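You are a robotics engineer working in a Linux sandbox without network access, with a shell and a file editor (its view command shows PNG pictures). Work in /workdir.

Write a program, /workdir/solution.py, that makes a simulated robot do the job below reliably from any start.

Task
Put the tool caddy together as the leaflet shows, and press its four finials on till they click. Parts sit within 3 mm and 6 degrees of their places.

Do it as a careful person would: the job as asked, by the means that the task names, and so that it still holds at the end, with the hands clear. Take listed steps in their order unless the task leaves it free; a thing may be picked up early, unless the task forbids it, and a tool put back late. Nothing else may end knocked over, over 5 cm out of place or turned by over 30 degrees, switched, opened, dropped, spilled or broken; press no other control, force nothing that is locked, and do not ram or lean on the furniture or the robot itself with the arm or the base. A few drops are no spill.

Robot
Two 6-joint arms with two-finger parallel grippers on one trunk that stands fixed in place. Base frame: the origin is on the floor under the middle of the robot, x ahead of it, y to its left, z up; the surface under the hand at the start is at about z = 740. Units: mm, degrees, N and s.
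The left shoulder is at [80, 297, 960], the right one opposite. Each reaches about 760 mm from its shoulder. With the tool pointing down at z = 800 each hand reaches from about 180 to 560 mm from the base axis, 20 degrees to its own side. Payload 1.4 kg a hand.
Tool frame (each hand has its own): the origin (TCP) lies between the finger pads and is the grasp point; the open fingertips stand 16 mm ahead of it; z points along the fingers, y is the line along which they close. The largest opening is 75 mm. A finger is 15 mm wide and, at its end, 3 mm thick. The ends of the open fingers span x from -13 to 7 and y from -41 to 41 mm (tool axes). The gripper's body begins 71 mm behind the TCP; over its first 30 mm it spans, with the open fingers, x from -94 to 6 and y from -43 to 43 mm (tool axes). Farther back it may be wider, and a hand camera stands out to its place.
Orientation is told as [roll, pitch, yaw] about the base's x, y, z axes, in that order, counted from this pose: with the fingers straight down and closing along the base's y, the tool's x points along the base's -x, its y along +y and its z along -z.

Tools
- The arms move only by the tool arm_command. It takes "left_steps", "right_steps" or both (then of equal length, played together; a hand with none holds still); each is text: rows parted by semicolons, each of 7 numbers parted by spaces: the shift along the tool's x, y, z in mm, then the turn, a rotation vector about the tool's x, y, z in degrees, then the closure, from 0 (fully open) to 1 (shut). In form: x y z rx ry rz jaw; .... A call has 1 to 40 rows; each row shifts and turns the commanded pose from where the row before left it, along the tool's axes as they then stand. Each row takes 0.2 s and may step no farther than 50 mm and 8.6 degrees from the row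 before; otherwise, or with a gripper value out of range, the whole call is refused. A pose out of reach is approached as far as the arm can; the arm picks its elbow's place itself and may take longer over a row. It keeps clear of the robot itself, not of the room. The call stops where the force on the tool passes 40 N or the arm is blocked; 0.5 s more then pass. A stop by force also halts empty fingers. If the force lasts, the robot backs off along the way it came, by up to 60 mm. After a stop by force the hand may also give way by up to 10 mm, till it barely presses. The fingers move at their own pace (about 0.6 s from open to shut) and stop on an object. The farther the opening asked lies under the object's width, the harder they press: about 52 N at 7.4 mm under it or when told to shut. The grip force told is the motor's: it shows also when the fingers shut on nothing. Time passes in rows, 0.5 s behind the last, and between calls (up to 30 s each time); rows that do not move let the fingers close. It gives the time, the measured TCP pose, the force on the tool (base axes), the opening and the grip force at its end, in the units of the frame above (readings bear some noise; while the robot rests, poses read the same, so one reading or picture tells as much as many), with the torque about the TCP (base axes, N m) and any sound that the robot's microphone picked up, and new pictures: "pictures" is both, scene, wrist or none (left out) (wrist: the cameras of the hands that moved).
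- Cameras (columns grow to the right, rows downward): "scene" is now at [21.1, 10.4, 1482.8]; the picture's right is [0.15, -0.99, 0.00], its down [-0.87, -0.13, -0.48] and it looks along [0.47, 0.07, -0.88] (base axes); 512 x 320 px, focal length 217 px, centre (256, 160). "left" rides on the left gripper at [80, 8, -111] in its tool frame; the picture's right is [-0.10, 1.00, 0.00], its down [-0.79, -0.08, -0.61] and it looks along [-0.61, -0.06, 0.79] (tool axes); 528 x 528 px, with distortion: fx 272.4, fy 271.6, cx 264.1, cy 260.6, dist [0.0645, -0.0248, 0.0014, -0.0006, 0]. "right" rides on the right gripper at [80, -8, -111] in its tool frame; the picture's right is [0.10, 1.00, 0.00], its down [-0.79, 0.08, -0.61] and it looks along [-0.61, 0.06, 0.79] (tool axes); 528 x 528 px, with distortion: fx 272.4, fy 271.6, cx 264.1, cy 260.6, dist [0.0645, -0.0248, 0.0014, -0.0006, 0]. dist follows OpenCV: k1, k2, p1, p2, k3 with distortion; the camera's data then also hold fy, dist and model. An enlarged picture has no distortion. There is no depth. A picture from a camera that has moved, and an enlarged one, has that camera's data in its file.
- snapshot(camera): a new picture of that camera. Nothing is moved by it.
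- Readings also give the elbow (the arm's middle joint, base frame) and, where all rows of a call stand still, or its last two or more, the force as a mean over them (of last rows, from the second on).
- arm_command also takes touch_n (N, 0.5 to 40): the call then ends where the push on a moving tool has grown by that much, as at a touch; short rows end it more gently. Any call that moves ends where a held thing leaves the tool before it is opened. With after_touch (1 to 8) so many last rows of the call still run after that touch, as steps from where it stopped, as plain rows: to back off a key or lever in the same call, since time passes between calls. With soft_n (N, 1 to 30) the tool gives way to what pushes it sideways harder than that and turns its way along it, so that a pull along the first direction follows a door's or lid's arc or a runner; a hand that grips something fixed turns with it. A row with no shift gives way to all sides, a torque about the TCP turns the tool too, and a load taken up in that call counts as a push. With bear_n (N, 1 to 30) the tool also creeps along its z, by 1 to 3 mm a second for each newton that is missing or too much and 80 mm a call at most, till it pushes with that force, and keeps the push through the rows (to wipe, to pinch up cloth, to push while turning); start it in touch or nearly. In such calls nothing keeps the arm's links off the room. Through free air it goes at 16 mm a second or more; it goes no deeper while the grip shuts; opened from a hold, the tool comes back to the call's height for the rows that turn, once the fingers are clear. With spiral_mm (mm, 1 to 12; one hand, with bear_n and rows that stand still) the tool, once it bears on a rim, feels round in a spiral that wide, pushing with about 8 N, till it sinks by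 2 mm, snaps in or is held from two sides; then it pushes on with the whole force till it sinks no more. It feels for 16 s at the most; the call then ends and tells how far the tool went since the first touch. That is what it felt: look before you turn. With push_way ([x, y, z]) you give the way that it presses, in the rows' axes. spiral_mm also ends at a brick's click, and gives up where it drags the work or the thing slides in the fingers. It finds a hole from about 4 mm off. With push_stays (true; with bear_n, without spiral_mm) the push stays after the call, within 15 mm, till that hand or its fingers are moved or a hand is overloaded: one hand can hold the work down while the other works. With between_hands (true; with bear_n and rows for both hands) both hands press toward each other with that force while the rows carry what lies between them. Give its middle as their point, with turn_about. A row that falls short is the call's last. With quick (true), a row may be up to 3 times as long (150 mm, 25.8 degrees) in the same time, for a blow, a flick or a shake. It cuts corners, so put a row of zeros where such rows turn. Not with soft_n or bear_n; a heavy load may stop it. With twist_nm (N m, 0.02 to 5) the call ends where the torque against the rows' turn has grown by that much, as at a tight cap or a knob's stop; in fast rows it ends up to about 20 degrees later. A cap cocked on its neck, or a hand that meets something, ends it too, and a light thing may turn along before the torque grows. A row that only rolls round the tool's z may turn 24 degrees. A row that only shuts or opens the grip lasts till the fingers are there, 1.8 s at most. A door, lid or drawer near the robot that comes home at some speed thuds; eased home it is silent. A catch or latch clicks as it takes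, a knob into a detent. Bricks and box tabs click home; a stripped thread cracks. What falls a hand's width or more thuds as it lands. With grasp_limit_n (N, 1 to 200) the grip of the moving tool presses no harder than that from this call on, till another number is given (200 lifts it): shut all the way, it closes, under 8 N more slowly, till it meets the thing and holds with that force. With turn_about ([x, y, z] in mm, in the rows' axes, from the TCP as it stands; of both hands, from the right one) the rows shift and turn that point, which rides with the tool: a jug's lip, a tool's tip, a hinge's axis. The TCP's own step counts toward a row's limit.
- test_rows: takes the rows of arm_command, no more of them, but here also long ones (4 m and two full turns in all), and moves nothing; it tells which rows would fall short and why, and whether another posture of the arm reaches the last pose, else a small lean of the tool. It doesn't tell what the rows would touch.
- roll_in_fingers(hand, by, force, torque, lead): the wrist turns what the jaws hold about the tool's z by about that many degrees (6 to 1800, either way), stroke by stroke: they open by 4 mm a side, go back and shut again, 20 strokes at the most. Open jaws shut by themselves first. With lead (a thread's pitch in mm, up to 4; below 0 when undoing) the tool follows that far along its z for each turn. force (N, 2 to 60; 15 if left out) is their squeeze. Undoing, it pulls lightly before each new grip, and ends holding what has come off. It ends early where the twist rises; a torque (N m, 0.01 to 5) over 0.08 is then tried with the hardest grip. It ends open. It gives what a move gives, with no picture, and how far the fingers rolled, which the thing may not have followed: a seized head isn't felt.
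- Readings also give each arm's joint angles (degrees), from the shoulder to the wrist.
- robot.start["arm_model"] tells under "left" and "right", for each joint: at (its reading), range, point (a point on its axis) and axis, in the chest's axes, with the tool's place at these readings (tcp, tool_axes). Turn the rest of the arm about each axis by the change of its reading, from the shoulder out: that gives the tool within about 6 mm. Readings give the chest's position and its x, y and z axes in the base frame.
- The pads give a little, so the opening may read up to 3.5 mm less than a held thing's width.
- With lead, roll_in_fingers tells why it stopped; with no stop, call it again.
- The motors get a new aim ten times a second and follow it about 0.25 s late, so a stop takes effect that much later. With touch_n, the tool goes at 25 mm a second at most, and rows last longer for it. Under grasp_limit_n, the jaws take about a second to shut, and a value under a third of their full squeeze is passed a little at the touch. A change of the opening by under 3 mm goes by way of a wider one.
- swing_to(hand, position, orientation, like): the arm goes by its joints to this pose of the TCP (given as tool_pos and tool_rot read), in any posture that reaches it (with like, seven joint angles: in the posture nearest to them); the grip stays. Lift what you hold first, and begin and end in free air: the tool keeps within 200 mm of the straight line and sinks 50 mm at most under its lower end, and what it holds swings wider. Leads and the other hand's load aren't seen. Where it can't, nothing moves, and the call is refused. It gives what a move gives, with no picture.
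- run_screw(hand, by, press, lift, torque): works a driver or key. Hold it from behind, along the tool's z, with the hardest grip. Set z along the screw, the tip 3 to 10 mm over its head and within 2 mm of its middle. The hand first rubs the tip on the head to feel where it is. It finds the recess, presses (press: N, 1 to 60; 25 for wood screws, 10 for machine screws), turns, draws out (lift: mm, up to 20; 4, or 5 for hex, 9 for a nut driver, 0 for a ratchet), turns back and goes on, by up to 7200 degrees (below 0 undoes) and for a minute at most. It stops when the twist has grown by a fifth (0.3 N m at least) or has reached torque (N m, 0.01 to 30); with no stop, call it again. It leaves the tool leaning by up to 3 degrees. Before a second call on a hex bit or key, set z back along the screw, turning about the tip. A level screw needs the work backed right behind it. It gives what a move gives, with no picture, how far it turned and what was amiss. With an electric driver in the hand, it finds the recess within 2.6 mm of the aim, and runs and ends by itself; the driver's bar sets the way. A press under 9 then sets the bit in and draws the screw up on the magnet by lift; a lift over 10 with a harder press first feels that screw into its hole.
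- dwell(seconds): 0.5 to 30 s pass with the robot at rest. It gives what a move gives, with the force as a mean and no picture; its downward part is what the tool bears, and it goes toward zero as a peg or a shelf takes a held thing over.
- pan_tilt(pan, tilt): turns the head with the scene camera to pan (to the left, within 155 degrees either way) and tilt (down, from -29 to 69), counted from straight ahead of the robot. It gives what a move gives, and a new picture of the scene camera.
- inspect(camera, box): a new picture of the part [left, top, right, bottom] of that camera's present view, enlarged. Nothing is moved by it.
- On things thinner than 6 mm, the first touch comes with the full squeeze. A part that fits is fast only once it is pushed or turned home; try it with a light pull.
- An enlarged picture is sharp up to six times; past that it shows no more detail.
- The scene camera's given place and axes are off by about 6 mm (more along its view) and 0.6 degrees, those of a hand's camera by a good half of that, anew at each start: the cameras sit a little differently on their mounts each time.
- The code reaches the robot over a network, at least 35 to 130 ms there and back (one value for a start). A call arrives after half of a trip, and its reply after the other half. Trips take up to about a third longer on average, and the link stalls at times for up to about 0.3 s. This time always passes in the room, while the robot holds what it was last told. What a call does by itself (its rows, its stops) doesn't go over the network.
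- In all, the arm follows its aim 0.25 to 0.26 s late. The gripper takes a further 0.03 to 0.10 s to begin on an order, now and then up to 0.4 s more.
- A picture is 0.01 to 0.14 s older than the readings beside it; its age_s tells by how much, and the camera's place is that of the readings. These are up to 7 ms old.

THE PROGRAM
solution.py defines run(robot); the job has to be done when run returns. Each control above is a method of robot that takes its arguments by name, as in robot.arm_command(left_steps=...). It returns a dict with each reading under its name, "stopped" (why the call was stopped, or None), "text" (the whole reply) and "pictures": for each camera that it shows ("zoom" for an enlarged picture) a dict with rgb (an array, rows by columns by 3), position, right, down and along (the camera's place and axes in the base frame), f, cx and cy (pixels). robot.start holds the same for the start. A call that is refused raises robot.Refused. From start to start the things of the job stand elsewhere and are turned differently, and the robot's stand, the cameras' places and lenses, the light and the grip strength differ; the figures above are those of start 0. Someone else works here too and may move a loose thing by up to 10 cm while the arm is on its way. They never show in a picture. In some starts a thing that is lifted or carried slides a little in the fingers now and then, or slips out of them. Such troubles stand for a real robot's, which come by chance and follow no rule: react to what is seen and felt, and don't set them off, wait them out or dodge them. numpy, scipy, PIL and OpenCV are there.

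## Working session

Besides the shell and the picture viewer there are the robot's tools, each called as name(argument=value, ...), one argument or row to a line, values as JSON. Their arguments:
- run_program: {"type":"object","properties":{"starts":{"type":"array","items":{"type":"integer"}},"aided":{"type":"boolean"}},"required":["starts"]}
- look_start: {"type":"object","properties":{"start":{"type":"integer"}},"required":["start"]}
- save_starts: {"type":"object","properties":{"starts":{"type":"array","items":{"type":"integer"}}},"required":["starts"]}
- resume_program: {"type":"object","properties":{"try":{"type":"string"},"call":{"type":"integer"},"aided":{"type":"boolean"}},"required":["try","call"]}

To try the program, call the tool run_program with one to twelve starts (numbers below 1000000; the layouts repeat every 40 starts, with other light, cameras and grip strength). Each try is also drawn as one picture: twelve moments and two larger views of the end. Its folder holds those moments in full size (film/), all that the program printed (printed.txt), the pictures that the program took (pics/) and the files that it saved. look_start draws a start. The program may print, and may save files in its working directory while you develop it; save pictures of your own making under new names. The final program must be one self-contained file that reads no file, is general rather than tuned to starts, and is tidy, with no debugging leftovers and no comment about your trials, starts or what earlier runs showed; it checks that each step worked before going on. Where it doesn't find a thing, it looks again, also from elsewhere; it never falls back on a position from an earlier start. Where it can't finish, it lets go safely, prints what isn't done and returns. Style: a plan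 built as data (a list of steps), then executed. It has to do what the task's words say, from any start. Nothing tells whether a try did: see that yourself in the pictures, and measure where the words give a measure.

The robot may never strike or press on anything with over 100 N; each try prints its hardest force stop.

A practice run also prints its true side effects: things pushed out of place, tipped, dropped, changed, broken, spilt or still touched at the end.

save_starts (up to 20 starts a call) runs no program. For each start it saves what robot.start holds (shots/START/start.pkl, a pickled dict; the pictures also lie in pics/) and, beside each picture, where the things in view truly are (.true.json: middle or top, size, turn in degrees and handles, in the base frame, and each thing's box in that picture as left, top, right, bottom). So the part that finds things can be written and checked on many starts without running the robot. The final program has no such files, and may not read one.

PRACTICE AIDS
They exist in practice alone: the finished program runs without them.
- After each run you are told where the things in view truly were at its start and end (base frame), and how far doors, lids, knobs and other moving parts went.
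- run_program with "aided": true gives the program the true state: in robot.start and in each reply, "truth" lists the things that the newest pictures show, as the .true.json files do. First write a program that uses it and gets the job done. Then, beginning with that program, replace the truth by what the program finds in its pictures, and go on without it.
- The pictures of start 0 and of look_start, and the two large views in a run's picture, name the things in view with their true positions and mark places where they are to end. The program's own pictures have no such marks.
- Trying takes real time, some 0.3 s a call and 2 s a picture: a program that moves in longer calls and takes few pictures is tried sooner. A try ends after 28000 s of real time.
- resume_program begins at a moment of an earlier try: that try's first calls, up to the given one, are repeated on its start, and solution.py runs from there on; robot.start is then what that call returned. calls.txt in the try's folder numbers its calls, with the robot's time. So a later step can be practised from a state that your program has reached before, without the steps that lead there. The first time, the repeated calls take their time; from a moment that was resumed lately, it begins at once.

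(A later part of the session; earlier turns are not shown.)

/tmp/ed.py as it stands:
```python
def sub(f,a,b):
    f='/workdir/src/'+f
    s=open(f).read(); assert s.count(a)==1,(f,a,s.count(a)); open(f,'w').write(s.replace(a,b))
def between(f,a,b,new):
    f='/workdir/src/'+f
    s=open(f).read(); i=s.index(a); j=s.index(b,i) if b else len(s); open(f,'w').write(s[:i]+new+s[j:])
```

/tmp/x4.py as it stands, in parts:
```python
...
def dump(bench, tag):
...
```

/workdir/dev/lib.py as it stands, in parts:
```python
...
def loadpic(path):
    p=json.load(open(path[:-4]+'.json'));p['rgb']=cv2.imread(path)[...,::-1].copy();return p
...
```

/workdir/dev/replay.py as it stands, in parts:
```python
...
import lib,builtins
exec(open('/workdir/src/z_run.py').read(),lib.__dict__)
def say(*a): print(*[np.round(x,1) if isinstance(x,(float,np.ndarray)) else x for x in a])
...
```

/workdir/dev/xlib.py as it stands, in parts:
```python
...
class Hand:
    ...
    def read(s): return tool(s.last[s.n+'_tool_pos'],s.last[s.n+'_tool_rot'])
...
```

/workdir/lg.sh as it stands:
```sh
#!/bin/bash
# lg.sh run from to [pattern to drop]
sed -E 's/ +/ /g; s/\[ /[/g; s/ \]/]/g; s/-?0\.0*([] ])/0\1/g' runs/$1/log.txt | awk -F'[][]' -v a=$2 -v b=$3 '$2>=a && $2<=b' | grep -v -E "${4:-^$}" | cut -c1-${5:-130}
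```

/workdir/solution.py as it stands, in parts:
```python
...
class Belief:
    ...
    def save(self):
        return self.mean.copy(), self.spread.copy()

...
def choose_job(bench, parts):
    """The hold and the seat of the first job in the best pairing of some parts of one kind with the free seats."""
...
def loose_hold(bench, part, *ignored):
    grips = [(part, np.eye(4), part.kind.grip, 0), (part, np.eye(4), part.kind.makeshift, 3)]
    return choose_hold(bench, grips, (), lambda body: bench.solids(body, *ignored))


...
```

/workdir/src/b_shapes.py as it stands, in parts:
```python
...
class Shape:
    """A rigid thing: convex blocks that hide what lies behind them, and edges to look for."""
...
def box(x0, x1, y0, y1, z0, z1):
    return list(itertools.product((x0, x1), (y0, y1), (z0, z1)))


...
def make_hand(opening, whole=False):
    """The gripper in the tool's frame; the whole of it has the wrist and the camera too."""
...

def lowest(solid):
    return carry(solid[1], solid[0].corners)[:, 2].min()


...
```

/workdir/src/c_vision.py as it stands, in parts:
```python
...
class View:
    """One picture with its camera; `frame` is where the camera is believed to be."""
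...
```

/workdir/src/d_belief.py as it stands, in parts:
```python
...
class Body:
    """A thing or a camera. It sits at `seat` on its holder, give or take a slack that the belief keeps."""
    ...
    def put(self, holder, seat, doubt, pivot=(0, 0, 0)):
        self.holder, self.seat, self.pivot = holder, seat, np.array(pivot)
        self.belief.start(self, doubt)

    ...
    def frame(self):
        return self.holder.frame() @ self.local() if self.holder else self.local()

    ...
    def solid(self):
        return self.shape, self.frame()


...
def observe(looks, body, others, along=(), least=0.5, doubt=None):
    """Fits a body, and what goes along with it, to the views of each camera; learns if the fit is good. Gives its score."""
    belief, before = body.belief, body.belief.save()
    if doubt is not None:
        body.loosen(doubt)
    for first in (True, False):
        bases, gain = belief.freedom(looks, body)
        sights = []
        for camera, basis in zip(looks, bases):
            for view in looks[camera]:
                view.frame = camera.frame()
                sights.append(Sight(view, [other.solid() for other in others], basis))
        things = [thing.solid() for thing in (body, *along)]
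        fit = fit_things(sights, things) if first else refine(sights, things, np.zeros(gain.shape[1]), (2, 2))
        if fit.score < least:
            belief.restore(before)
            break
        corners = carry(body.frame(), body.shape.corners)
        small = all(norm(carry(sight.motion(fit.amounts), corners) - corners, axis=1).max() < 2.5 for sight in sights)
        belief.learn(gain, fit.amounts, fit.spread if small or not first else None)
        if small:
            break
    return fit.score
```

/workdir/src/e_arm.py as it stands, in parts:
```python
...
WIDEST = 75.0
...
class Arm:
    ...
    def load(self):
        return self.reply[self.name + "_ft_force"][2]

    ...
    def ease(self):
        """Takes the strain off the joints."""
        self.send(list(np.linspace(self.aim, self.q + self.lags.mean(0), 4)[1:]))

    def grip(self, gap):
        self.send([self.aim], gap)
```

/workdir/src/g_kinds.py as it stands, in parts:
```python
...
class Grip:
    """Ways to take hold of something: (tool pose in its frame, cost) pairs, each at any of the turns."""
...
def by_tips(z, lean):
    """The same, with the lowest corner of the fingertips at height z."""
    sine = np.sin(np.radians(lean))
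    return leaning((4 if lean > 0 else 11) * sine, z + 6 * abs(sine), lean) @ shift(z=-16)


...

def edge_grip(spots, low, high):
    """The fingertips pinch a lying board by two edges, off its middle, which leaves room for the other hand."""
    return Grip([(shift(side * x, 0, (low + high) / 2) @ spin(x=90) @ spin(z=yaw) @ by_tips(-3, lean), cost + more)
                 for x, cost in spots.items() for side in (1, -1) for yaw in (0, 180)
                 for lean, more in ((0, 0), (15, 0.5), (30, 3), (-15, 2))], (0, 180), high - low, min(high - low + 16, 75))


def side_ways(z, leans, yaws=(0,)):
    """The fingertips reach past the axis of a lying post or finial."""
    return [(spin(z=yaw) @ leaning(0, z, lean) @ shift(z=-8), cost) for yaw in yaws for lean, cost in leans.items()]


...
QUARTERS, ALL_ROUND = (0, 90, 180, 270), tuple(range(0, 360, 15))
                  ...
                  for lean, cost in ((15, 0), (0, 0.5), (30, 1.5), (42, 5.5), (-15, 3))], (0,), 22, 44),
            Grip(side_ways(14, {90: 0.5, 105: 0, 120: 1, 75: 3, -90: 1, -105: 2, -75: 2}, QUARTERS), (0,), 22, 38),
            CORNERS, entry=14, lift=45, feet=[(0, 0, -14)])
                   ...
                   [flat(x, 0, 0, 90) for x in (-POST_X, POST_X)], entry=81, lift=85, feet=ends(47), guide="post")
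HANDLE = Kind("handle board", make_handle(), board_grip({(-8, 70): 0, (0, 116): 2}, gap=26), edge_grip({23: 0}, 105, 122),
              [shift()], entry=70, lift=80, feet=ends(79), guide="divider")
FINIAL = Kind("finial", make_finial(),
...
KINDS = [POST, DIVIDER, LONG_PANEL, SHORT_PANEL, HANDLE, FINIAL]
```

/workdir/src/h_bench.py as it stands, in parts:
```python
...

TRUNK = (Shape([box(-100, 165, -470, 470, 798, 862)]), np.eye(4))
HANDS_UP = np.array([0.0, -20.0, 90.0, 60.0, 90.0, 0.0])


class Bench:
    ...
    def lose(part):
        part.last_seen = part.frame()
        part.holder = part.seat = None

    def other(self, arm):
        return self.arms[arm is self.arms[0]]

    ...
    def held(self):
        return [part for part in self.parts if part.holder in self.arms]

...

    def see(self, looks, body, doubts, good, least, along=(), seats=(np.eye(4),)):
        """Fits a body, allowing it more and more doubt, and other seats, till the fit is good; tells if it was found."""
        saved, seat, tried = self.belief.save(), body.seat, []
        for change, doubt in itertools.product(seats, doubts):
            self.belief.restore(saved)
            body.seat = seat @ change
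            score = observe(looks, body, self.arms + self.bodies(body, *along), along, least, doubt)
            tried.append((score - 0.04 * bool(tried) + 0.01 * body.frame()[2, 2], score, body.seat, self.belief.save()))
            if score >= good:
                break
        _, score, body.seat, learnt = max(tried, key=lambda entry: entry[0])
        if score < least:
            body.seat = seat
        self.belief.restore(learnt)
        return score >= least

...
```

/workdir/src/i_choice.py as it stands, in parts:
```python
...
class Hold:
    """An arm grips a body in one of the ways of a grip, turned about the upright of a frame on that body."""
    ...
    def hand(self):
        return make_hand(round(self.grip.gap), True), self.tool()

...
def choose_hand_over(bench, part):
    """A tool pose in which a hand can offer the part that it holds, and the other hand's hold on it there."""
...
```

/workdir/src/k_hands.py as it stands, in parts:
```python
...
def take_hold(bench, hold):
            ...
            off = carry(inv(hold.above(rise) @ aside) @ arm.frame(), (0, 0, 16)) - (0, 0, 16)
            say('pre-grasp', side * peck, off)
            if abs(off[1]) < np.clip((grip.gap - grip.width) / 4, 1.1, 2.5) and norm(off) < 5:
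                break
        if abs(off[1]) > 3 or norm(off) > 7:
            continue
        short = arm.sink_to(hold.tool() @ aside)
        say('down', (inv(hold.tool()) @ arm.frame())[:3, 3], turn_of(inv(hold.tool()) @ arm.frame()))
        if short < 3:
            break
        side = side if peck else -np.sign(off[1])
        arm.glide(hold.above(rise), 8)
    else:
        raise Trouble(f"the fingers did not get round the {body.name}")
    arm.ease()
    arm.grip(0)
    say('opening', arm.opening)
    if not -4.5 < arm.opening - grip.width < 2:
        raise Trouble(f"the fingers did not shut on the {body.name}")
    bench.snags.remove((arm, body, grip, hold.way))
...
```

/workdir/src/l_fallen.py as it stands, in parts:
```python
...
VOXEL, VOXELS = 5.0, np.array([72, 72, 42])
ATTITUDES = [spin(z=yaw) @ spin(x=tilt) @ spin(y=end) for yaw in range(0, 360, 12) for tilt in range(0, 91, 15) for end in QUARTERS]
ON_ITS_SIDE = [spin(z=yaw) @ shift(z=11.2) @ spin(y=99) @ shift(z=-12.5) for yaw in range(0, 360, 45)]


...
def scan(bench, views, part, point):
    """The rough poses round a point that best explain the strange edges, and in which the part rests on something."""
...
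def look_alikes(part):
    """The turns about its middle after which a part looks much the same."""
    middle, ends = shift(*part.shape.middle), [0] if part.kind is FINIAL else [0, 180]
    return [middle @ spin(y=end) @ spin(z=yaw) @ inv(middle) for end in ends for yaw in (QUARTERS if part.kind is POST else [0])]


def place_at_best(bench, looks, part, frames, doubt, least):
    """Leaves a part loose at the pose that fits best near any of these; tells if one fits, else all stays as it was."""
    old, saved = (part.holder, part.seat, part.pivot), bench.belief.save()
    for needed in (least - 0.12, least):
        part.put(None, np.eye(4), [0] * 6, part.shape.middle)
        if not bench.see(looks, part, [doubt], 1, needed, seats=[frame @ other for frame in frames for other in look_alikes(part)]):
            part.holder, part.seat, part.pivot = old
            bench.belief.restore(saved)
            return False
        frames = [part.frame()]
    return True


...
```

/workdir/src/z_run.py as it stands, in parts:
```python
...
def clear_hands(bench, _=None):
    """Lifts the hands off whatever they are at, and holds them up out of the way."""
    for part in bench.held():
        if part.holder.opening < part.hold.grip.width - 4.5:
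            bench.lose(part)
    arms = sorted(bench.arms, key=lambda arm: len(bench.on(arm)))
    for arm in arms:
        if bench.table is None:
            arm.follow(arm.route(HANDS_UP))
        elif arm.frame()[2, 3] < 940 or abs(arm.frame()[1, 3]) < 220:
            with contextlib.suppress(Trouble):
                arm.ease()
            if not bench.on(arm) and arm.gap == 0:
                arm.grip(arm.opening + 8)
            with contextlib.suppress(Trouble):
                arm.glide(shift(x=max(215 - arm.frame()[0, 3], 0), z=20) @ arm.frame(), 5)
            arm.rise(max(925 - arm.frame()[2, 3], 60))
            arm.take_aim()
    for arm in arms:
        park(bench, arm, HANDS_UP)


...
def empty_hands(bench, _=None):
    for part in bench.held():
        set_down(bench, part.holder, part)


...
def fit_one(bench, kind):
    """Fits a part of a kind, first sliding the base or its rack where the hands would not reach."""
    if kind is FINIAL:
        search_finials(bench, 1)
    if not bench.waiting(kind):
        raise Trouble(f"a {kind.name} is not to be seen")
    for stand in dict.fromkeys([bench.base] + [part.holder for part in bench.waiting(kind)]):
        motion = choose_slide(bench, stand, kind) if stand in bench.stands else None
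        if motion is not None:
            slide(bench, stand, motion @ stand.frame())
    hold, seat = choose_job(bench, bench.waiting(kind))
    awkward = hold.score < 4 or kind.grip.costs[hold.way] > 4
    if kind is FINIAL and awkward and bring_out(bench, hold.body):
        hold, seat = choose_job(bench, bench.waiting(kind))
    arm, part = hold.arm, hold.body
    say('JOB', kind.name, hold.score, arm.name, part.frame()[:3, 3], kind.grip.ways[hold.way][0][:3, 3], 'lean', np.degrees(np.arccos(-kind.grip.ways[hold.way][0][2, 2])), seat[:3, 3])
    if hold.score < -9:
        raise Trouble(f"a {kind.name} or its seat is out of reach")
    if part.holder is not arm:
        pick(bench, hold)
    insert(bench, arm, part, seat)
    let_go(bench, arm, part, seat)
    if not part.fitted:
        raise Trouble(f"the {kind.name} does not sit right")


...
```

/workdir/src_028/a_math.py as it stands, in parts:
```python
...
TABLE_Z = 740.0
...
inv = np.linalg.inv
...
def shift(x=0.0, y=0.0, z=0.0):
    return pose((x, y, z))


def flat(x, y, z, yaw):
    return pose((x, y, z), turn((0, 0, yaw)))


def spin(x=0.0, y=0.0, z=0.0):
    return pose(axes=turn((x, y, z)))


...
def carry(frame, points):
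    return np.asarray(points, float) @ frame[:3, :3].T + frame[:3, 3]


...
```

```bash
cd /workdir; python - <<'EOF'
import pickle,numpy as np
for s,key in ((245,'short'),(246,'short'),(249,'long'),(250,'handle'),(241,'long'),(244,'divider'),(253,'finial'),(254,'finial'),(257,'finial')):
    L=pickle.load(open(f'runs/031_start{s}/log.pkl','rb'))
    last=None
    print(s)
    for k,(n,a,r) in enumerate(L['calls']):
        if r.get('truth'):
            t=[(tuple(int(v) for v in x['centre']),x.get('tilt')) for x in r['truth'] if key in x['name'] and x.get('tilt',0)>3]
            if t and t!=last and (n!='arm_command'):
                if last is None or len(t)!=len(last) or np.abs(np.array(t[0][0])-last[0][0]).max()>25: print('   ',k+1,t)
                last=t
EOF
```

```text
245
    427 [((413, 165, 841), 42)]
246
    608 [((409, -23, 839), 40)]
249
    299 [((347, 83, 885), 4)]
    311 [((348, 83, 857), 4)]
    315 [((348, 83, 887), 4)]
    396 [((344, -4, 842), 35)]
250
    604 [((351, 43, 853), 23)]
    741 [((355, 300, 1152), 25)]
241
    446 [((207, 213, 749), 99)]
244
    217 [((321, 210, 753), 112)]
253
    643 [((385, -45, 767), 108)]
254
    545 [((431, 83, 767), 99)]
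257
    589 [((481, -101, 751), 99)]
    620 [((429, -27, 792), 21)]
    713 [((249, 112, 988), 13)]
    716 [((353, -301, 1160), 51)]
```

```bash
cd /workdir; python - <<'EOF'
import cv2,glob,numpy as np
ims=[]
for s in (245,246,249,241,244,252):
    im=cv2.imread(f'runs/031_start{s}/film.png')[600:,:640]
    ims.append(im)
cv2.imwrite('pics/m.png',np.vstack([np.hstack(ims[:2]),np.hstack(ims[2:4]),np.hstack(ims[4:])]))
EOF
ls runs/031_start245/pics | tail -12; cat dev/cr.py
```

```text
614_zoom.json
614_zoom.png
617_zoom.json
617_zoom.png
619_left.json
619_left.png
620_zoom.json
620_zoom.png
622_right.json
622_right.png
623_zoom.json
623_zoom.png
# cr.py run half scale obs... : crops round the observed thing, with edge match colours
from ov import *
d,L,fs=load(sys.argv[1]);ims=[];H=int(sys.argv[2]);sc=float(sys.argv[3])
for a in sys.argv[4:]:
    k,j=(a.split(':')+['0'])[:2];v,th,oth,o=sight(d,L,fs,int(k),int(j))
    u=v.pixels(carry(th[0][1],th[0][0].corners));c=np.clip(((u.min(0)+u.max(0))/2).astype(int),H,v.size-H)
    im=cv2.resize(np.clip(v.rgb,0,255).astype(np.uint8),None,fx=sc,fy=sc,interpolation=cv2.INTER_CUBIC);p,n=edge_samples(v,th,oth)
    if len(p):
      off,cl=edge_offsets(v,p,n,2)
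      for u,x,b in zip(v.pixels(p),off,cl):
        g=b*np.exp(-.5*(x/.7)**2);cv2.circle(im,tuple(int(round((x+.5)*sc-.5)) for x in u),1,(int(255*(1-g)),int(255*g),255*(1-g)),-1)
    im=im[int((c[1]-H)*sc):int((c[1]+H)*sc),int((c[0]-H)*sc):int((c[0]+H)*sc)].copy();cv2.putText(im,f"{a} {o['score']:.2f}",(3,14),0,.5,(255,255,0),1);ims.append(im)
save(ims,max(1,int(1300/(2*H*sc))))
```

View /workdir/pics/m.png

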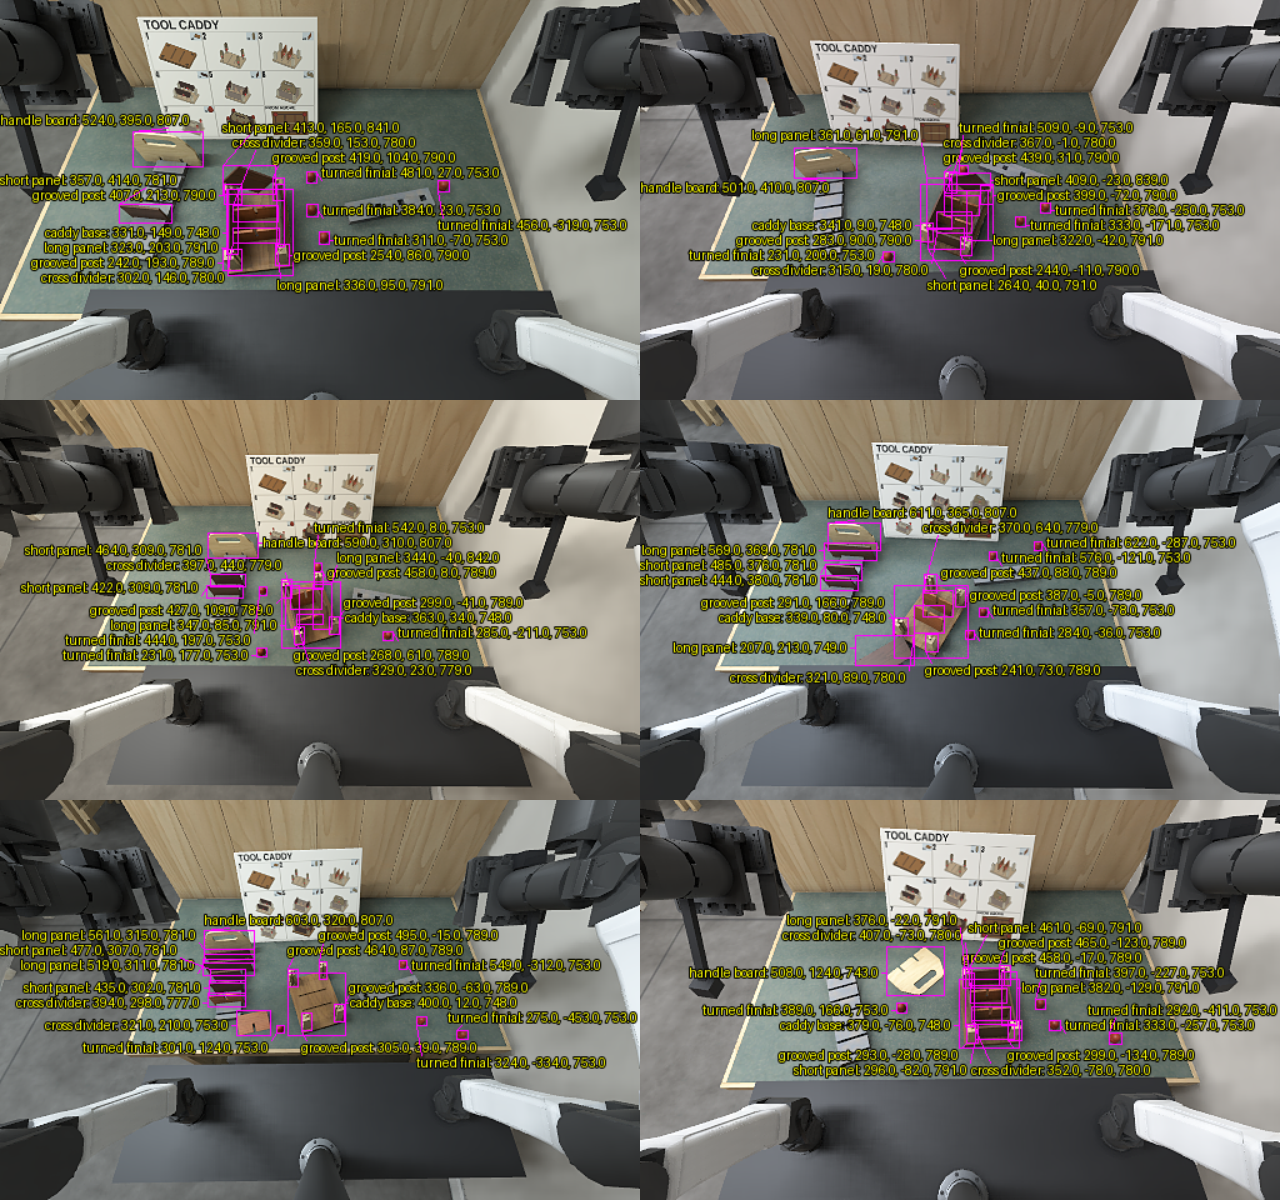

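```bash
cd /workdir; F='obs[0-9]+ [a-z+]+ (base|post rack|panel rack)|h\+l\+r|lower|settled|haul|\] (finial|panel rack|post rack) \['; echo 242; ./lg.sh 031_start242 171 240 "$F" 170 | head -30; echo 244; ./lg.sh 031_start244 212 300 "$F" 170 | head -48; echo 252; ./lg.sh 031_start252 424 480 "$F" 170 | head -20
```

```text
242
[171] DROP p4 [506.11 54. 827.26] 0.0
[171] TROUBLE dropped on purpose 
[185] base [429.28 107.71 756.] 14.4
[192] FOUND post [590.31 55.24 751.3] [0.95 0.31 0]
[192] TAKE UP post 7.83 left False 9 [567.92 47.9 758.16] [0.48 0.15 -0.86]
[195] obs173 l post s=0.77 [0.8 -0.7 0.3] [0.2 0 0.1] 0.6s
[198] obs174 l post s=0.74 [0.6 0.3 0.3] [0.1 0 0.1] 0.4s
[198] pre-grasp 0 [-0.96 -0.16 -1.61]
[199] down [-0.9 -1.72 -0.47] [0.35 -0.26 0.14]
[201] opening 21.2
[204] obs175 l post s=0.71 [0.2 -1.1 2.9] [0.3 -0.4 0.1] 0.6s
[204] obs176 l post s=0.74 [0.1 -0.7 3.8] [0.5 -0.9 0.2] 0.7s
[204] HAND OVER 11.89 16 [430.08 -58.99 893.25] [0 -1. -0.09] [28.51 38.76 117.3 -59.36 27.58 -8.74]
[206] obs177 l post s=0.61 [0 0 0] [-0.1 -0.1 -0.1] 0.5s
[206] obs178 l post s=0.61 [0 -0.1 0.1] [-0.2 -0.2 -0.1] 0.8s
[208] obs179 r post s=0.83 [0.6 0.5 1.1] [0.3 -0.2 0] 0.5s
[211] obs180 r post s=0.84 [1.2 0.6 -0.2] [0 -0.2 -0.1] 0.5s
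[211] pre-grasp 0 [-3.15 -0.95 -2.35]
[212] down [1.49 0.38 -0.84] [0.09 -0.01 0.19]
[214] opening 21.0
[216] slide? base now [-16.22 10 10 10 10] best [7.52 10 10 1.81 10] -24.99 -22.99
[216] JOB post -16.22 right [429.51 -61.89 879.78] [0 1. 60] lean 0 [83. -53. 0]
[216] TROUBLE a post or its seat is out of reach 
[233] base [429.36 107.3 756.] 14.34
[233] slide? base now [-16.22 10 10 10 10] best [7.49 10 10 1.78 10] -25.0 -23.0
[233] JOB post -16.22 right [396.35 -299.02 1125.98] [0 1. 60] lean 0 [83. -53. 0]
[233] TROUBLE a post or its seat is out of reach 
[240] base [429.42 107.29 756.] 14.35
[240] slide? base now [-16.23 10 10 10 10] best [7.5 10 10 1.78 10] -25.01 -23.01
[240] JOB post -16.23 right [396.46 -299.03 1125.99] [0 1. 60] lean 0 [83. -53. 0]
244
[212] DROP d1m [369.11 156.72 818.7] 0.0
[212] TROUBLE dropped on purpose 
[226] base [400.98 12.76 756.] -163.14
[233] FOUND divider [320.97 211.05 753.12] [-0.91 -0.21 -0.37]
[233] TAKE UP divider 8.26 left False 13 [323.24 178.82 766.14] [0.4 -0.17 -0.9]
[236] obs126 l divider s=0.81 [-1. -0.9 -0.5] [0 0.2 -0.1] 0.4s
[239] obs127 l divider s=0.77 [0 0.3 0.1] [0.1 0.1 0.1] 0.4s
[239] pre-grasp 0 [-1.22 -0.7 0.9]
[240] down [0.42 -0.45 -5.25] [0.18 0.16 -0.1]
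[244] obs128 l divider s=0.77 [0.1 0 0.1] [0 0 0.1] 0.4s
[244] pre-grasp 0 [0.18 0.66 -0.18]
[245] down [1.41 -1.83 -5.72] [0.75 0.47 -0.25]
[249] obs129 l divider s=0.79 [-0.2 0.1 -0.3] [0.1 0 0] 0.4s
[249] pre-grasp -1.3 [-0.47 0.87 -0.05]
[250] down [2.28 -4.14 -6.87] [0.8 0.92 0.04]
[254] obs130 l divider s=0.78 [0 0.1 0.2] [0 0 0] 0.4s
[254] pre-grasp 1.3 [0.07 0.49 -0.07]
[255] down [2.81 -1.74 -6.17] [0.61 0.81 0.01]
[259] obs131 l divider s=0.79 [0.2 0 -0.1] [0.1 0 0] 0.4s
[259] pre-grasp -2.3 [-0.66 0.06 -0.09]
[260] STOPPED stopped in row 7 (left hand): the force on the tool passed its limit at 40 N (the readings are from after the stop); the commanded pose is now the measured 
[260] TROUBLE the left arm was stopped (stopped in row 7 (left hand): the force on the tool passed its limit at 40 N (the readings are from after the stop); the commanded
[273] base [400.55 12.58 756.] -163.15
[273] divider [349.1 217.78 764.52] -76.47
[273] TAKE UP divider 7.42 left False 28 [321.51 188.69 765.25] [0.36 0.08 -0.93]
[276] obs135 l divider s=0.78 [-0.6 -0.6 -0.6] [0 0 -0.1] 0.4s
[279] obs136 l divider s=0.75 [0 0 0.1] [0 0.1 0] 0.4s
[279] pre-grasp 0 [-0.2 0.33 0.57]
[280] down [3.33 -1.77 -5.27] [0.82 0.88 0.54]
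[284] obs137 l divider s=0.75 [0 -0.1 0.1] [0 0 0.1] 0.4s
[284] pre-grasp 0 [0.1 -0.15 0.55]
[285] down [1.35 -1.14 -4.96] [0.77 0.53 0.51]
[289] obs138 l divider s=0.76 [-0.2 -0.2 0] [0 0 0] 0.4s
[289] pre-grasp 1.3 [-0.02 -0.04 -0.16]
[290] down [1.28 0.51 -4.75] [0.58 0.6 0.35]
[294] obs139 l divider s=0.74 [0 0.1 -0.2] [0.1 0 0] 0.4s
[294] pre-grasp -1.3 [0.81 0.37 0.64]
[295] down [1.54 -2.89 -5.91] [0.16 0.31 0.46]
[299] obs140 l divider s=0.77 [-0.2 0 0.1] [0 0 0] 0.4s
[299] pre-grasp 2.3 [-1.98 1. -0.37]
[300] down [1.13 1.26 -4.43] [0.19 0.07 0.2]
252
[424] DROP h1m [422.42 66.66 872.37] 0.0
[424] TROUBLE dropped on purpose 
[438] base [379.04 -25.35 756.] 1.01
[454] FOUND handle board [374.16 91.71 751.49] [0.01 -0.99 0.15]
[457] obs301 l handle board s=0.65 [0.7 -1. -0.2] [-0.2 0 0.1] 0.5s
[460] obs302 l handle board s=0.64 [0.4 -0.8 0.8] [-0.2 0 0.1] 0.5s
[460] pre-grasp 0 [1.49 9.2 -3.31]
[463] obs303 l handle board s=0.64 [0.2 0 0.5] [-0.1 -0.3 0] 0.4s
[463] pre-grasp 0 [1.27 7.44 -1.44]
[466] obs304 l handle board s=0.64 [0.5 -0.6 0.7] [-0.1 -0.4 0] 0.5s
[466] pre-grasp 0 [-0.12 3.66 -1.02]
[469] obs305 l handle board s=0.63 [-0.1 -0.5 1.1] [0.1 -0.4 -0.1] 0.4s
[469] pre-grasp 0 [-2.69 -0.18 -0.43]
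[470] down [-1.57 0.48 0.26] [-0.1 -0.16 0.48]
[472] opening 16.9
[476] obs306 l handle board s=0.53 [0.2 -0.1 0.3] [-0.3 0 0.2] 0.5s
[476] obs307 l handle board s=0.53 [0.2 -0.1 0.3] [-0.3 0 0.2] 0.8s
```

```bash
cd /workdir; F='obs[0-9]+ [a-z+]+ (base|post rack|panel rack)|h\+l\+r|lower|settled|haul|\] (finial|panel rack|post rack) \['; echo 257; ./lg.sh 031_start257 584 730 "$F" 150 | grep -v -E 'feet|obs.*post|push|eased' | head -64; for s in 240 257 253; do grep -B6 -m1 -E "TROUBLE the (base|finial) is not" runs/031_start$s/log.txt | cut -c1-130; grep -A14 -m1 -E "TROUBLE the (base|finial) is not" runs/031_start$s/log.txt | grep -E '\] (base|finial) \['; grep -m7 -E '\] (base|finial) \[' runs/031_start$s/log.txt | head -5; done
```

```text
257
[584] DROP f3 [286.88 -3.94 896.6] 0.0
[584] TROUBLE dropped on purpose 
[598] base [321.96 74.61 756.] 26.53
[605] FOUND finial [482.25 -97.97 751.27] [-0.83 0.54 -0.16]
[605] TAKE UP finial 8.27 left False 0 [483.01 -98.47 758.43] [0.53 -0.34 -0.78]
[608] obs368 l finial s=0.76 [1.1 0 1.1] [3.7 -0.2 0.5] 0.3s
[611] obs369 l finial s=0.76 [0.6 -0.5 1.1] [0.4 -0.1 0] 0.3s
[611] pre-grasp 0 [-0.1 -0.77 -0.47]
[613] down [-1.02 0.13 -0.77] [-0.2 0.01 0.06]
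[615] opening 22.8
[620] obs370 l finial s=0.94 [0.2 0 0.6] [0 0 0] 0.3s
[628] obs371 l finial s=0.83 [-3.9 -1.8 1.6] [-0.2 -0.2 -0.1] 0.4s
[638] JOB finial 12.22 left [423.5 -29.58 740] [-2.08 0 18.8] lean 10 [-83. -53. 70]
[641] obs386 l finial s=0.89 [-0.3 0.9 -0.2] [0.1 0.1 -0.1] 0.3s
[644] obs387 l finial s=0.89 [-0.5 0.6 0.1] [0 0.1 0.1] 0.3s
[644] pre-grasp 0 [-1.29 0.64 0.59]
[646] down [6.35 2.21 2.6] [0.15 1.12 -0.06]
[648] opening 24.8
[654] obs391 l+r finial s=0.75 [0.7 -0.1 0.3] [0 0.1 0] 0.3s
[654] obs392 l+r finial s=0.75 [0.7 -0.1 0.3] [0 0.2 0] 0.8s
[661] obs396 l+r finial s=0.63 [-0.2 0.1 -0.1] [0 0.3 0] 0.6s
[661] obs397 l+r finial s=0.67 [-0.6 0.2 0.3] [0.2 0.7 0] 1.4s
[667] JOB finial 11.59 right [525.23 -108.36 740] [-4.1 0 19.09] lean 20 [83. -53. 70]
[670] obs399 r finial s=0.74 [-4.3 -10.7 1.1] [0.1 -0.1 0] 0.5s
[673] obs400 r finial s=0.73 [-0.3 0.1 0.7] [0 -0.1 0] 0.3s
[673] pre-grasp 0 [-2.65 1.1 -2.71]
[674] down [-0.08 -1.55 0.35] [0.3 0.26 -0.37]
[676] opening 22.9
[682] obs405 r+l finial s=0.59 [1.3 0 1.6] [0 0 0] 0.4s
[682] obs406 r+l finial s=0.59 [1.3 0 1.6] [0 0 0] 0.5s
[689] obs411 r+l finial s=0.58 [-0.3 0 0.3] [-0.1 0 0] 0.4s
[689] obs412 r+l finial s=0.70 [-1.3 -0.1 1.2] [0 -0.2 0] 0.6s
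[695] JOB finial 9.88 right [237.43 -133.68 740] [0 0 18.] lean 0 [-83. 53. 70]
[698] obs414 r finial s=0.76 [1.3 0.2 0.1] [0 0 0] 0.3s
[701] obs415 r finial s=0.73 [0 0.5 0.3] [0.1 0 0] 0.2s
[701] pre-grasp 0 [-0.87 -0.46 1.03]
[702] down [-0.32 -0.24 0.89] [0.01 0.1 0.17]
[704] opening 23.4
[708] SHORT 27.2 ['row 20 (row 20: the arm would meet the other arm; short by 10 mm and 0 degrees)']
[709] TROUBLE the right arm fell short by 27 mm 
[722] base [322.31 74.68 756.] 26.56
[725] obs419 r finial s=0.91 [-0.9 0 1.5] [0 0.1 0] 0.2s
[118] opening 21.6
[120] slide? base now [ 7.54 10.   10.    6.03 10.  ] best [10. 10. 10. 10. 10.] 12.9 17.55
[120] SLIDE base [432.72  80.91] -> [372.72  50.91] 0.0 right base 9.45
[123] obs244 r base s=0.83 [-0.  -0.2  0.1] [-0.1 -0.   0.1] 0.5s
[126] obs245 r base s=0.12 [ 0. -0.  0.] [-0. -0. -0.] 0.6s
[126] obs246 r base s=0.29 [ 0. -0.  0.] [-0. -0. -0.] 0.7s
[126] TROUBLE the base is not where it was 
[138] base [479.05 118.53 756.  ] 115.3
[138] finial [ 328.42 -124.29  740.  ] 0.0
[138] finial [238.66 -70.67 740.  ] 0.0
[138] finial [ 240.82 -149.96  740.  ] 0.0
[138] finial [230.47 217.34 740.  ] 0.0
[10] base [397.13  87.66 756.  ] 115.04
[10] finial [542.3   43.99 740.  ] 0.0
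[10] finial [238.66 -70.67 740.  ] 0.0
[10] finial [ 240.82 -149.96  740.  ] 0.0
[10] finial [230.47 217.34 740.  ] 0.0
[10] finial [ 247.87 -136.51  740.  ] 0.0
[10] finial [334.73 -51.99 740.  ] 0.0
[10] slide? base now [-13.15  10.    10.     4.16  10.  ] best [10. 10. 10. 10. 10.] -20.2 17.22
[10] SLIDE base [276.56 146.54] -> [306.56 116.54] 30.0 left base 12.26
[13] obs7 l base s=0.12 [ 0. -0.  0.] [-0. -0.  0.] 0.9s
[13] obs8 l base s=0.12 [ 0. -0.  0.] [-0. -0.  0.] 0.8s
[13] TROUBLE the base is not where it was 
[26] base [269.79  46.78 756.  ] 26.62
[26] finial [ 525.23 -108.36  740.  ] 0.0
[26] finial [ 252.31 -250.41  740.  ] 0.0
[26] finial [ 247.87 -136.51  740.  ] 0.0
[26] finial [334.73 -51.99 740.  ] 0.0
[10] base [276.56 146.54 756.  ] 29.98
[10] finial [ 525.23 -108.36  740.  ] 0.0
[10] finial [ 252.31 -250.41  740.  ] 0.0
[10] finial [ 247.87 -136.51  740.  ] 0.0
[10] finial [334.73 -51.99 740.  ] 0.0
[10] finial [ 295.89 -263.03  740.  ] 0.0
[10] finial [317.76 -31.97 740.  ] 0.0
[10] slide? base now [  4.81  10.   -14.38  10.     5.56] best [10. 10. 10. 10. 10.] -3.18 16.4
[13] obs7 l finial s=0.88 [ 4.8 -7.7  4.6] [-1.4 -0.9 -0. ] 0.7s
[16] obs8 l finial s=0.09 [0. 0. 0.] [-0. -0. -0.] 0.4s
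[16] obs9 l finial s=0.17 [0. 0. 0.] [-0. -0. -0.] 0.5s
[16] TROUBLE the finial is not where it was 
[29] base [474.93  18.12 756.  ] -106.12
[29] finial [ 582.17 -299.63  740.  ] 0.0
[29] finial [ 411.92 -196.77  740.  ] 0.0
[29] finial [ 295.89 -263.03  740.  ] 0.0
[29] finial [343.47  48.66 740.  ] 0.0
[10] base [474.82  18.34 756.  ] -106.09
[10] finial [ 582.17 -299.63  740.  ] 0.0
[10] finial [ 411.92 -196.77  740.  ] 0.0
[10] finial [ 295.89 -263.03  740.  ] 0.0
[10] finial [317.76 -31.97 740.  ] 0.0
```

```bash
cd /workdir; cat dev/ov.py; python - <<'EOF'
exec(open('/tmp/ed.py').read())
sub('l_fallen.py','''ATTITUDES = [spin(z=yaw) @ spin(x=tilt) @ spin(y=end) for yaw in range(0, 360, 12) for tilt in range(0, 91, 15) for end in QUARTERS]
''','''ATTITUDES = [spin(z=yaw) @ spin(x=tilt) @ spin(y=end) for yaw in range(0, 360, 12) for tilt in range(0, 91, 15)
             for end in (QUARTERS if tilt else range(0, 181, 10))]
''')
sub('k_hands.py','''        if short < 3:
            break
''','''        if short < 3 or lowest(arm.solid()) < TABLE_Z + 1:
            break
''')
sub('k_hands.py','''    arm.ease()
    arm.grip(0)
''','''    if short < 3:
        arm.ease()
    arm.grip(0)
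''')
sub('z_run.py','''    if hold.score < -9:
''','''    if hold.score < -9:
        empty_hands(bench)
''')
EOF
cat > dev/dm.py <<'EOF'
# dumps of run 031 and later
from lib import *
import lib
G=globals()
def say(*a): print('   ',*a)
lib.say=say
def load_dump(path,robot=None):
    class U(pickle.Unpickler):
        def persistent_load(s,k):
            if k=='robot': return robot
            a,b=k.split(':')
            if a=='class': return G[b]
            kind=next(x for x in KINDS if x.name==b)
            return kind if a=='kind' else kind.grip if a=='grip' else kind.makeshift
    return U(open(path,'rb')).load()
EOF
cat > dev/ho.py <<'EOF'
from dm import *
b=load_dump('/workdir/runs/031_start252/h1m.pkl')
part=b.held()[0]
for kind in (HANDLE,):
  for arm in b.arms:
    out=[]
    for w,(tool,c) in enumerate(kind.makeshift.ways):
        part.hold=Hold(0,arm,part,kind.makeshift,w,np.eye(4)); part.put(arm,inv(tool),[0]*6)
        try: out.append(round(choose_hand_over(b,part)[1].score))
        except Trouble: out.append(None)
    print(kind.name,arm.name,out)
EOF
cd dev; python ho.py; grep -E "TAKE UP|SLIDE" ../runs/031_start252/log.txt;  ../lg.sh 031_start252 454 500 | head -0; cd ..;  ./lg.sh 031_start252 454 530 'h\+l\+r|haul|obs|\] (finial|panel rack|post rack) \[' | head -30
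```

```text
# ov.py run obs... : overlays of logged observations (before = red, after = yellow)
from lib import *
def shape_of(name,opening=None):
    if name in SIDE: return make_hand(round(opening))
    n=name.rstrip(' 0123456789')
    return {'base':make_base,'post rack':lambda:make_rack(110,26),'panel rack':lambda:make_rack(40,145),'post':make_post,'divider':make_divider,'short panel':lambda:make_panel(47.4),'long panel':lambda:make_panel(77.4),'handle board':make_handle,'finial':make_finial,'fingers':make_open_fingers}[n]()
def load(run):
    d=sorted(glob.glob(f'/workdir/runs/{run}*'))[-1];L=pickle.load(open(d+'/log.pkl','rb'))
    fs=sorted([f for f in glob.glob(d+'/pics/*.png') if '/000_' not in f],key=lambda f:int(f.split('/')[-1].split('_')[0]))
    return d,L,fs[len(fs)-L['pics']-1:]
def sight(d,L,fs,k,j=-1):
    o=L['obs'][k];i=o['ids'][j]
    v=View(loadpic(fs[i] if isinstance(i,int) else d+f"/pics/000_{o['cam']}.png"));v.frame=o['eyes'][j] if 'eyes' in o else o['eye']
    return v,[(shape_of(n),f) for n,f in o['things']],[(shape_of(n,w),f) for n,f,w in o['others']],o
if __name__=='__main__':
    d,L,fs=load(sys.argv[1]);ims=[];sc=float(sys.argv[2])
    for k in sys.argv[3:]:
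        v,th,oth,o=sight(d,L,fs,int(k))
        im=overlay(v,th,oth,2);cv2.putText(im,f"obs{k} s={o['score']:.2f}",(5,30),0,1,(255,255,255),2);ims.append(im)
    save(ims,3,scale=sc/2)
handle board left [25, 11, None, 25, None, None, 11, None, None, None, 10, None, 24, 11, None, 22]
handle board right [23, 4, None, 23, None, None, 3, None, None, None, 4, None, 23, 3, None, 23]
[10] SLIDE base [467.4  -20.03] -> [377.4  -20.03] 30.0 right base 11.79
[483] SLIDE base [378.88 -25.23] -> [378.82 -85.21] 0.0 right short panel 7.73
[515] TAKE UP handle board 9.21 left False 4 [456.61 147.29 755.48] [-0.  0. -1.]
[454] FOUND handle board [374.16 91.71 751.49] [0.01 -0.99 0.15]
[460] pre-grasp 0 [1.49 9.2 -3.31]
[463] pre-grasp 0 [1.27 7.44 -1.44]
[466] pre-grasp 0 [-0.12 3.66 -1.02]
[469] pre-grasp 0 [-2.69 -0.18 -0.43]
[470] down [-1.57 0.48 0.26] [-0.1 -0.16 0.48]
[472] opening 16.9
[483] SLIDE base [378.88 -25.23] -> [378.82 -85.21] 0 right short panel 7.73
[491] pre-grasp 0 [-1.84 -1.28 -1.53]
[493] down [0.2 0.46 -0.04] [0.15 0.32 -0.7]
[495] opening 5.1
[506] slid [-0.02 5.78 0] 2.39
[515] FOUND handle board [509.94 168.23 742.39] [-0.71 -0.71 0]
[515] TAKE UP handle board 9.21 left False 4 [456.61 147.29 755.48] [0 0 -1.]
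[521] pre-grasp 0 [-3.21 0.38 -2.5]
[522] down [0.37 0.55 -0.37] [-0.33 -0.08 -0.12]
[524] opening 17.3
[527] TROUBLE the handle board cannot be handed over sed: can't read runs/031_start252/log.txt: No such file or directory
```

```bash
cd /workdir/dev; cat > ho.py <<'EOF'
from dm import *
kinds=[KINDS[int(k)] for k in sys.argv[1:]]
for kind in kinds:
  b=load_dump('/workdir/runs/031_start252/h1m.pkl')
  part=b.held()[0]; part.kind,part.shape,part.name=kind,kind.shape,kind.name
  b.parts=[p for p in b.parts if p.kind is not kind or p is part]
  for arm in b.arms[:1]:
    out=[]
    for w,(tool,c) in enumerate(kind.makeshift.ways):
        part.hold=Hold(0,arm,part,kind.makeshift,w,np.eye(4)); part.put(arm,inv(tool),[0]*6)
        try: out.append(round(choose_hand_over(b,part)[1].score))
        except Trouble: out.append(None)
    print(kind.name,arm.name,out,flush=True)
EOF
(python ho.py 0 3 &  python ho.py 1 2; wait)
```

```text
post left [27, 29, 28, None, 29, 28, 29, 26, 29, 28, None, 29, 28, 29, 27, 29, 28, None, 29, 28, 29, 26, 29, 28, None, 29, 28, 29]
divider left [29, 29, 27, 29, 22, 28, 29, None, 22, 27, 29, None, 29, 29, 28, 28, 29, 28, 26, 29, None, 25, 29, None, None, 24, 28, None, 29, 28, 26, 28]
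short panel left [29, 28, 27, 29, 17, 26, 29, None, 15, 24, 28, None, 29, 28, 27, 28]
long panel left [28, 28, 27, 28, 22, 26, 28, None, 15, 24, 28, None, 28, 28, 27, 28, 29, 29, 28, 29, 27, 29, 29, 21, 26, 28, 29, 23, 29, 29, 28, 29]
```

```bash
cd /workdir; python - <<'EOF'
exec(open('/tmp/ed.py').read())
between('g_kinds.py','def edge_grip','def side_ways','''def edge_grip(spots, low, high, sideways=True):
    """The fingertips pinch a lying board by two edges, off its middle, which leaves room for the other hand."""
    leans = {(0, 0): 0, (0, -15): 1.5, (0, 15): 1} | ({(0, 30): 3, (180, 15): 2, (180, 0): 3, (180, 30): 4} if sideways else {})
    return Grip([(shift(z=(low + high) / 2) @ spin(x=90) @ spin(z=end) @ flat(x, 0, 0, yaw) @ by_tips(-3, lean), cost + more)
                 for x, cost in spots.items() for end in (0, 180) for (yaw, lean), more in leans.items()],
                (0, 180), high - low, min(high - low + 16, WIDEST))


'''.replace('sideways','roomy'))
sub('g_kinds.py','edge_grip({23: 0}, 105, 122),','\n              edge_grip({23: 0}, 105, 122, roomy=False),'.replace('\n              ','',0))
sub('g_kinds.py','gap=26), \n','gap=26),\n')
sub('g_kinds.py','120: 1, 75: 3, ','120: 1, ')
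sub('h_bench.py','TRUNK = (Shape([box(-100, 165, -470, 470, 798, 862)]), np.eye(4))\n','')
sub('b_shapes.py','def lowest(solid):','TRUNK = (Shape([box(-100, 165, -470, 470, 798, 862)]), np.eye(4))\n\n\ndef lowest(solid):')
sub('d_belief.py','[other.solid() for other in others], basis)','[TRUNK] + [other.solid() for other in others], basis)')
EOF
grep -n -A3 "^HANDLE" src/g_kinds.py
cat > dev/sf.py <<'EOF'
# sf.py run dump : redoes the first search for a fallen part offline
from dm import *
import ov
run,tag=sys.argv[1:3]
d,L,fs=ov.load(run); b=load_dump(f'{d}/{tag}.pkl'); part=b.held()[0]; b.lose(part)
n0=next(int(l[1:].split(']')[0]) for l in L['lines'] if 'DROP '+tag in l)
k=next(k for k,o in enumerate(L['obs']) if o['n']>n0 and o['things'][0][0]==part.name and len(o['ids'])==3)
o=L['obs'][k]; looks={}
for j in range(3):
    v=View(loadpic(fs[o['ids'][j]])); v.frame=o['eyes0'][j]
    c=Body(b.belief,'c'); c.put(None,v.frame,[0.3]*3+[0.03]*3); looks[c]=[v]
class Fixed:
    def __init__(s,x): s.x=x
    def solid(s): return s.x
shapes={x.name:x.shape for x in [*b.parts,*b.stands]}
fixed=[Fixed((shapes[n] if n in shapes else make_hand(round(w)),f)) for n,f,w in o['others']]
b.arms=[]; b.bodies=lambda *but: fixed
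print('truth',[(t['centre'],t['tilt']) for t in L['calls'][o['n']-1][2]['truth'] if part.name in t['name'] and t.get('tilt',0)>3])
point=np.r_[carry(part.last_seen,part.shape.middle)[:2],780]; t0=time.time()
rough=scan(b,[v for v, in looks.values()],part,point)
print([carry(f,part.shape.middle).round() for f in rough],time.time()-t0)
ok=place_at_best(b,looks,part,rough,(4,4,4,5,5,5),0.45)
print(run,ok and (carry(part.frame(),part.shape.middle),part.frame()[:3,2],observe(looks,part,fixed)),time.time()-t0)
if ok: pickle.dump(part.frame(),open(f'{d}/{tag}.pose','wb'))
EOF
cd dev; (python sf.py 031_start245 s1; python sf.py 031_start249 l2;python sf.py 031_start241 l1) & (python sf.py 031_start246 s2; python sf.py 031_start250 h1); wait
```

```text
95:HANDLE = Kind("handle board", make_handle(), board_grip({(-8, 70): 0, (0, 116): 2}, gap=26),
96-              edge_grip({23: 0}, 105, 122, roomy=False),
97-              [shift()], entry=70, lift=80, feet=ends(79), guide="divider")
98-FINIAL = Kind("finial", make_finial(),
truth [([413.0, 165.0, 841.0], 42)]
[array([412., 162., 840.]), array([417., 167., 830.]), array([412., 177., 835.]), array([317.,  87., 790.]), array([422., 162., 825.]), array([412., 182., 840.])] 51.62705874443054
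031_start245 (array([413.52, 164.63, 840.43]), array([-0.1 ,  0.66, -0.75]), 0.7320676748337018) 62.65540385246277
truth [([409.0, -23.0, 839.0], 40)]
[array([410., -25., 835.]), array([405., -25., 840.]), array([405., -15., 840.]), array([410.,   5., 870.]), array([420., -10., 860.]), array([400., -40., 840.])] 53.9144983291626
031_start246 (array([409.57, -24.27, 838.71]), array([0.17, 0.62, 0.77]), 0.7444855654415597) 65.07965016365051
truth [([344.0, -4.0, 842.0], 35)]
[array([344.,  -9., 835.]), array([344.,  -4., 845.]), array([344.,  -9., 835.]), array([344., -19., 840.]), array([349., -24., 840.]), array([344.,  -9., 845.])] 54.03114318847656
031_start249 (array([343.92,  -4.47, 842.16]), array([-0.55, -0.16, -0.82]), 0.7383446034876242) 64.40501737594604
truth [([351.0, 43.0, 853.0], 23)]
[array([352.,  40., 850.]), array([352.,  45., 850.]), array([352.,  55., 850.]), array([332.,  65., 835.]), array([352.,  50., 850.]), array([352.,  60., 845.])] 60.856215715408325
031_start250 (array([351.64,  42.66, 851.68]), array([ 0.34, -0.2 ,  0.92]), 0.5964967486012323) 87.88555574417114
truth [([207.0, 213.0, 749.0], 99)]
[array([364.,  59., 780.]), array([369.,  79., 800.]), array([369.,  59., 790.]), array([324.,  44., 850.]), array([419.,  74., 790.]), array([299.,  -6., 815.])] 47.08626890182495
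031_start241 False 55.78931665420532
```

```bash
cd /workdir; python - <<'EOF'
exec(open('/tmp/ed.py').read())
sub('g_kinds.py','''roomy=False),
              [shift()], entry''','''roomy=False), [shift()], entry''')
sub('h_bench.py','''    def see(self, looks, body, doubts, good, least, along=(), seats=(np.eye(4),)):
        """Fits a body, allowing it more and more doubt, and other seats, till the fit is good; tells if it was found."""''',
'''    def see(self, looks, body, doubts, good, least, along=(), seats=(np.eye(4),), head_start=0.04):
        """Fits a body, allowing it more and more doubt, and other seats, till the fit is good; tells if it was found.
        Of fits that are much alike, the first one and upright ones are preferred."""''')
sub('h_bench.py','''            tried.append((score - 0.04 * bool(tried) + 0.01 * body.frame()[2, 2], score, body.seat, self.belief.save()))
''','''            merit = score + head_start * (not tried) + 0.03 * body.frame()[2, 2]
            tried.append((merit, score, body.seat, self.belief.save()))
''')
sub('l_fallen.py','''        if not bench.see(looks, part, [doubt], 1, needed, seats=[frame @ other for frame in frames for other in look_alikes(part)]):
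''','''        seats = [frame @ other for frame in frames for other in look_alikes(part)]
        if not bench.see(looks, part, [doubt], 1, needed, seats=seats, head_start=0):
''')
EOF
cat > dev/pl2.py <<'EOF'
from dm import *
for run,tag in [a.split('/') for a in sys.argv[1:]]:
    d=f'/workdir/runs/031_start{run}'; b=load_dump(f'{d}/{tag}.pkl'); part=b.held()[0]; part.kind=next(k for k in KINDS if k.name==part.name)
    f=pickle.load(open(f'{d}/{tag}.pose','rb'))
    if f[2,2]<0: f=f@look_alikes(part)[1]
    part.put(None,f,[0.3]*6,part.shape.middle)
    hold,_=choose_job(b,[part]); print(run,'job',round(hold.score,1),hold.arm.name,hold.way,hold.tool()[:3,3],hold.tool()[:3,2])
    if hold.score<0:
        hold=loose_hold(b,part); print('  loose',hold and (hold.score,hold.grip is part.kind.grip,hold.way))
EOF
cd dev; python pl2.py 245/s1 246/s2 249/l2 250/h1; cd ..; ./build.sh final; python -m pyflakes solution.py 2>&1 | head; awk 'length>130{print FILENAME": "FNR": "length}' solution.py; awk '{print length}' solution.py | sort -n | tail -60 | uniq -c
```

```text
245 job 4.4 right 0 [415.16 153.41 853.13] [-0.11  0.8  -0.59]
246 job 1.8 left 1 [412.55 -13.72 851.75] [-0.17 -0.62 -0.77]
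249 job -14.7 left 2 [345.39  -4.15 861.83] [-0.18 -0.05 -0.98]
  loose None
250 job -14.4 left 2 [348.    43.97 863.04] [ 0.03  0.03 -1.  ]
  loose (np.float64(10.959534741023369), True, np.int64(2))
2258 solution.py
python3.13: No module named pyflakes
solution.py: 224: 131
solution.py: 765: 132
solution.py: 1389: 132
      3 118
     11 119
      6 120
      5 121
      1 122
      8 123
      3 124
      7 125
      6 126
      2 127
      1 128
      4 129
      1 131
      2 132
```

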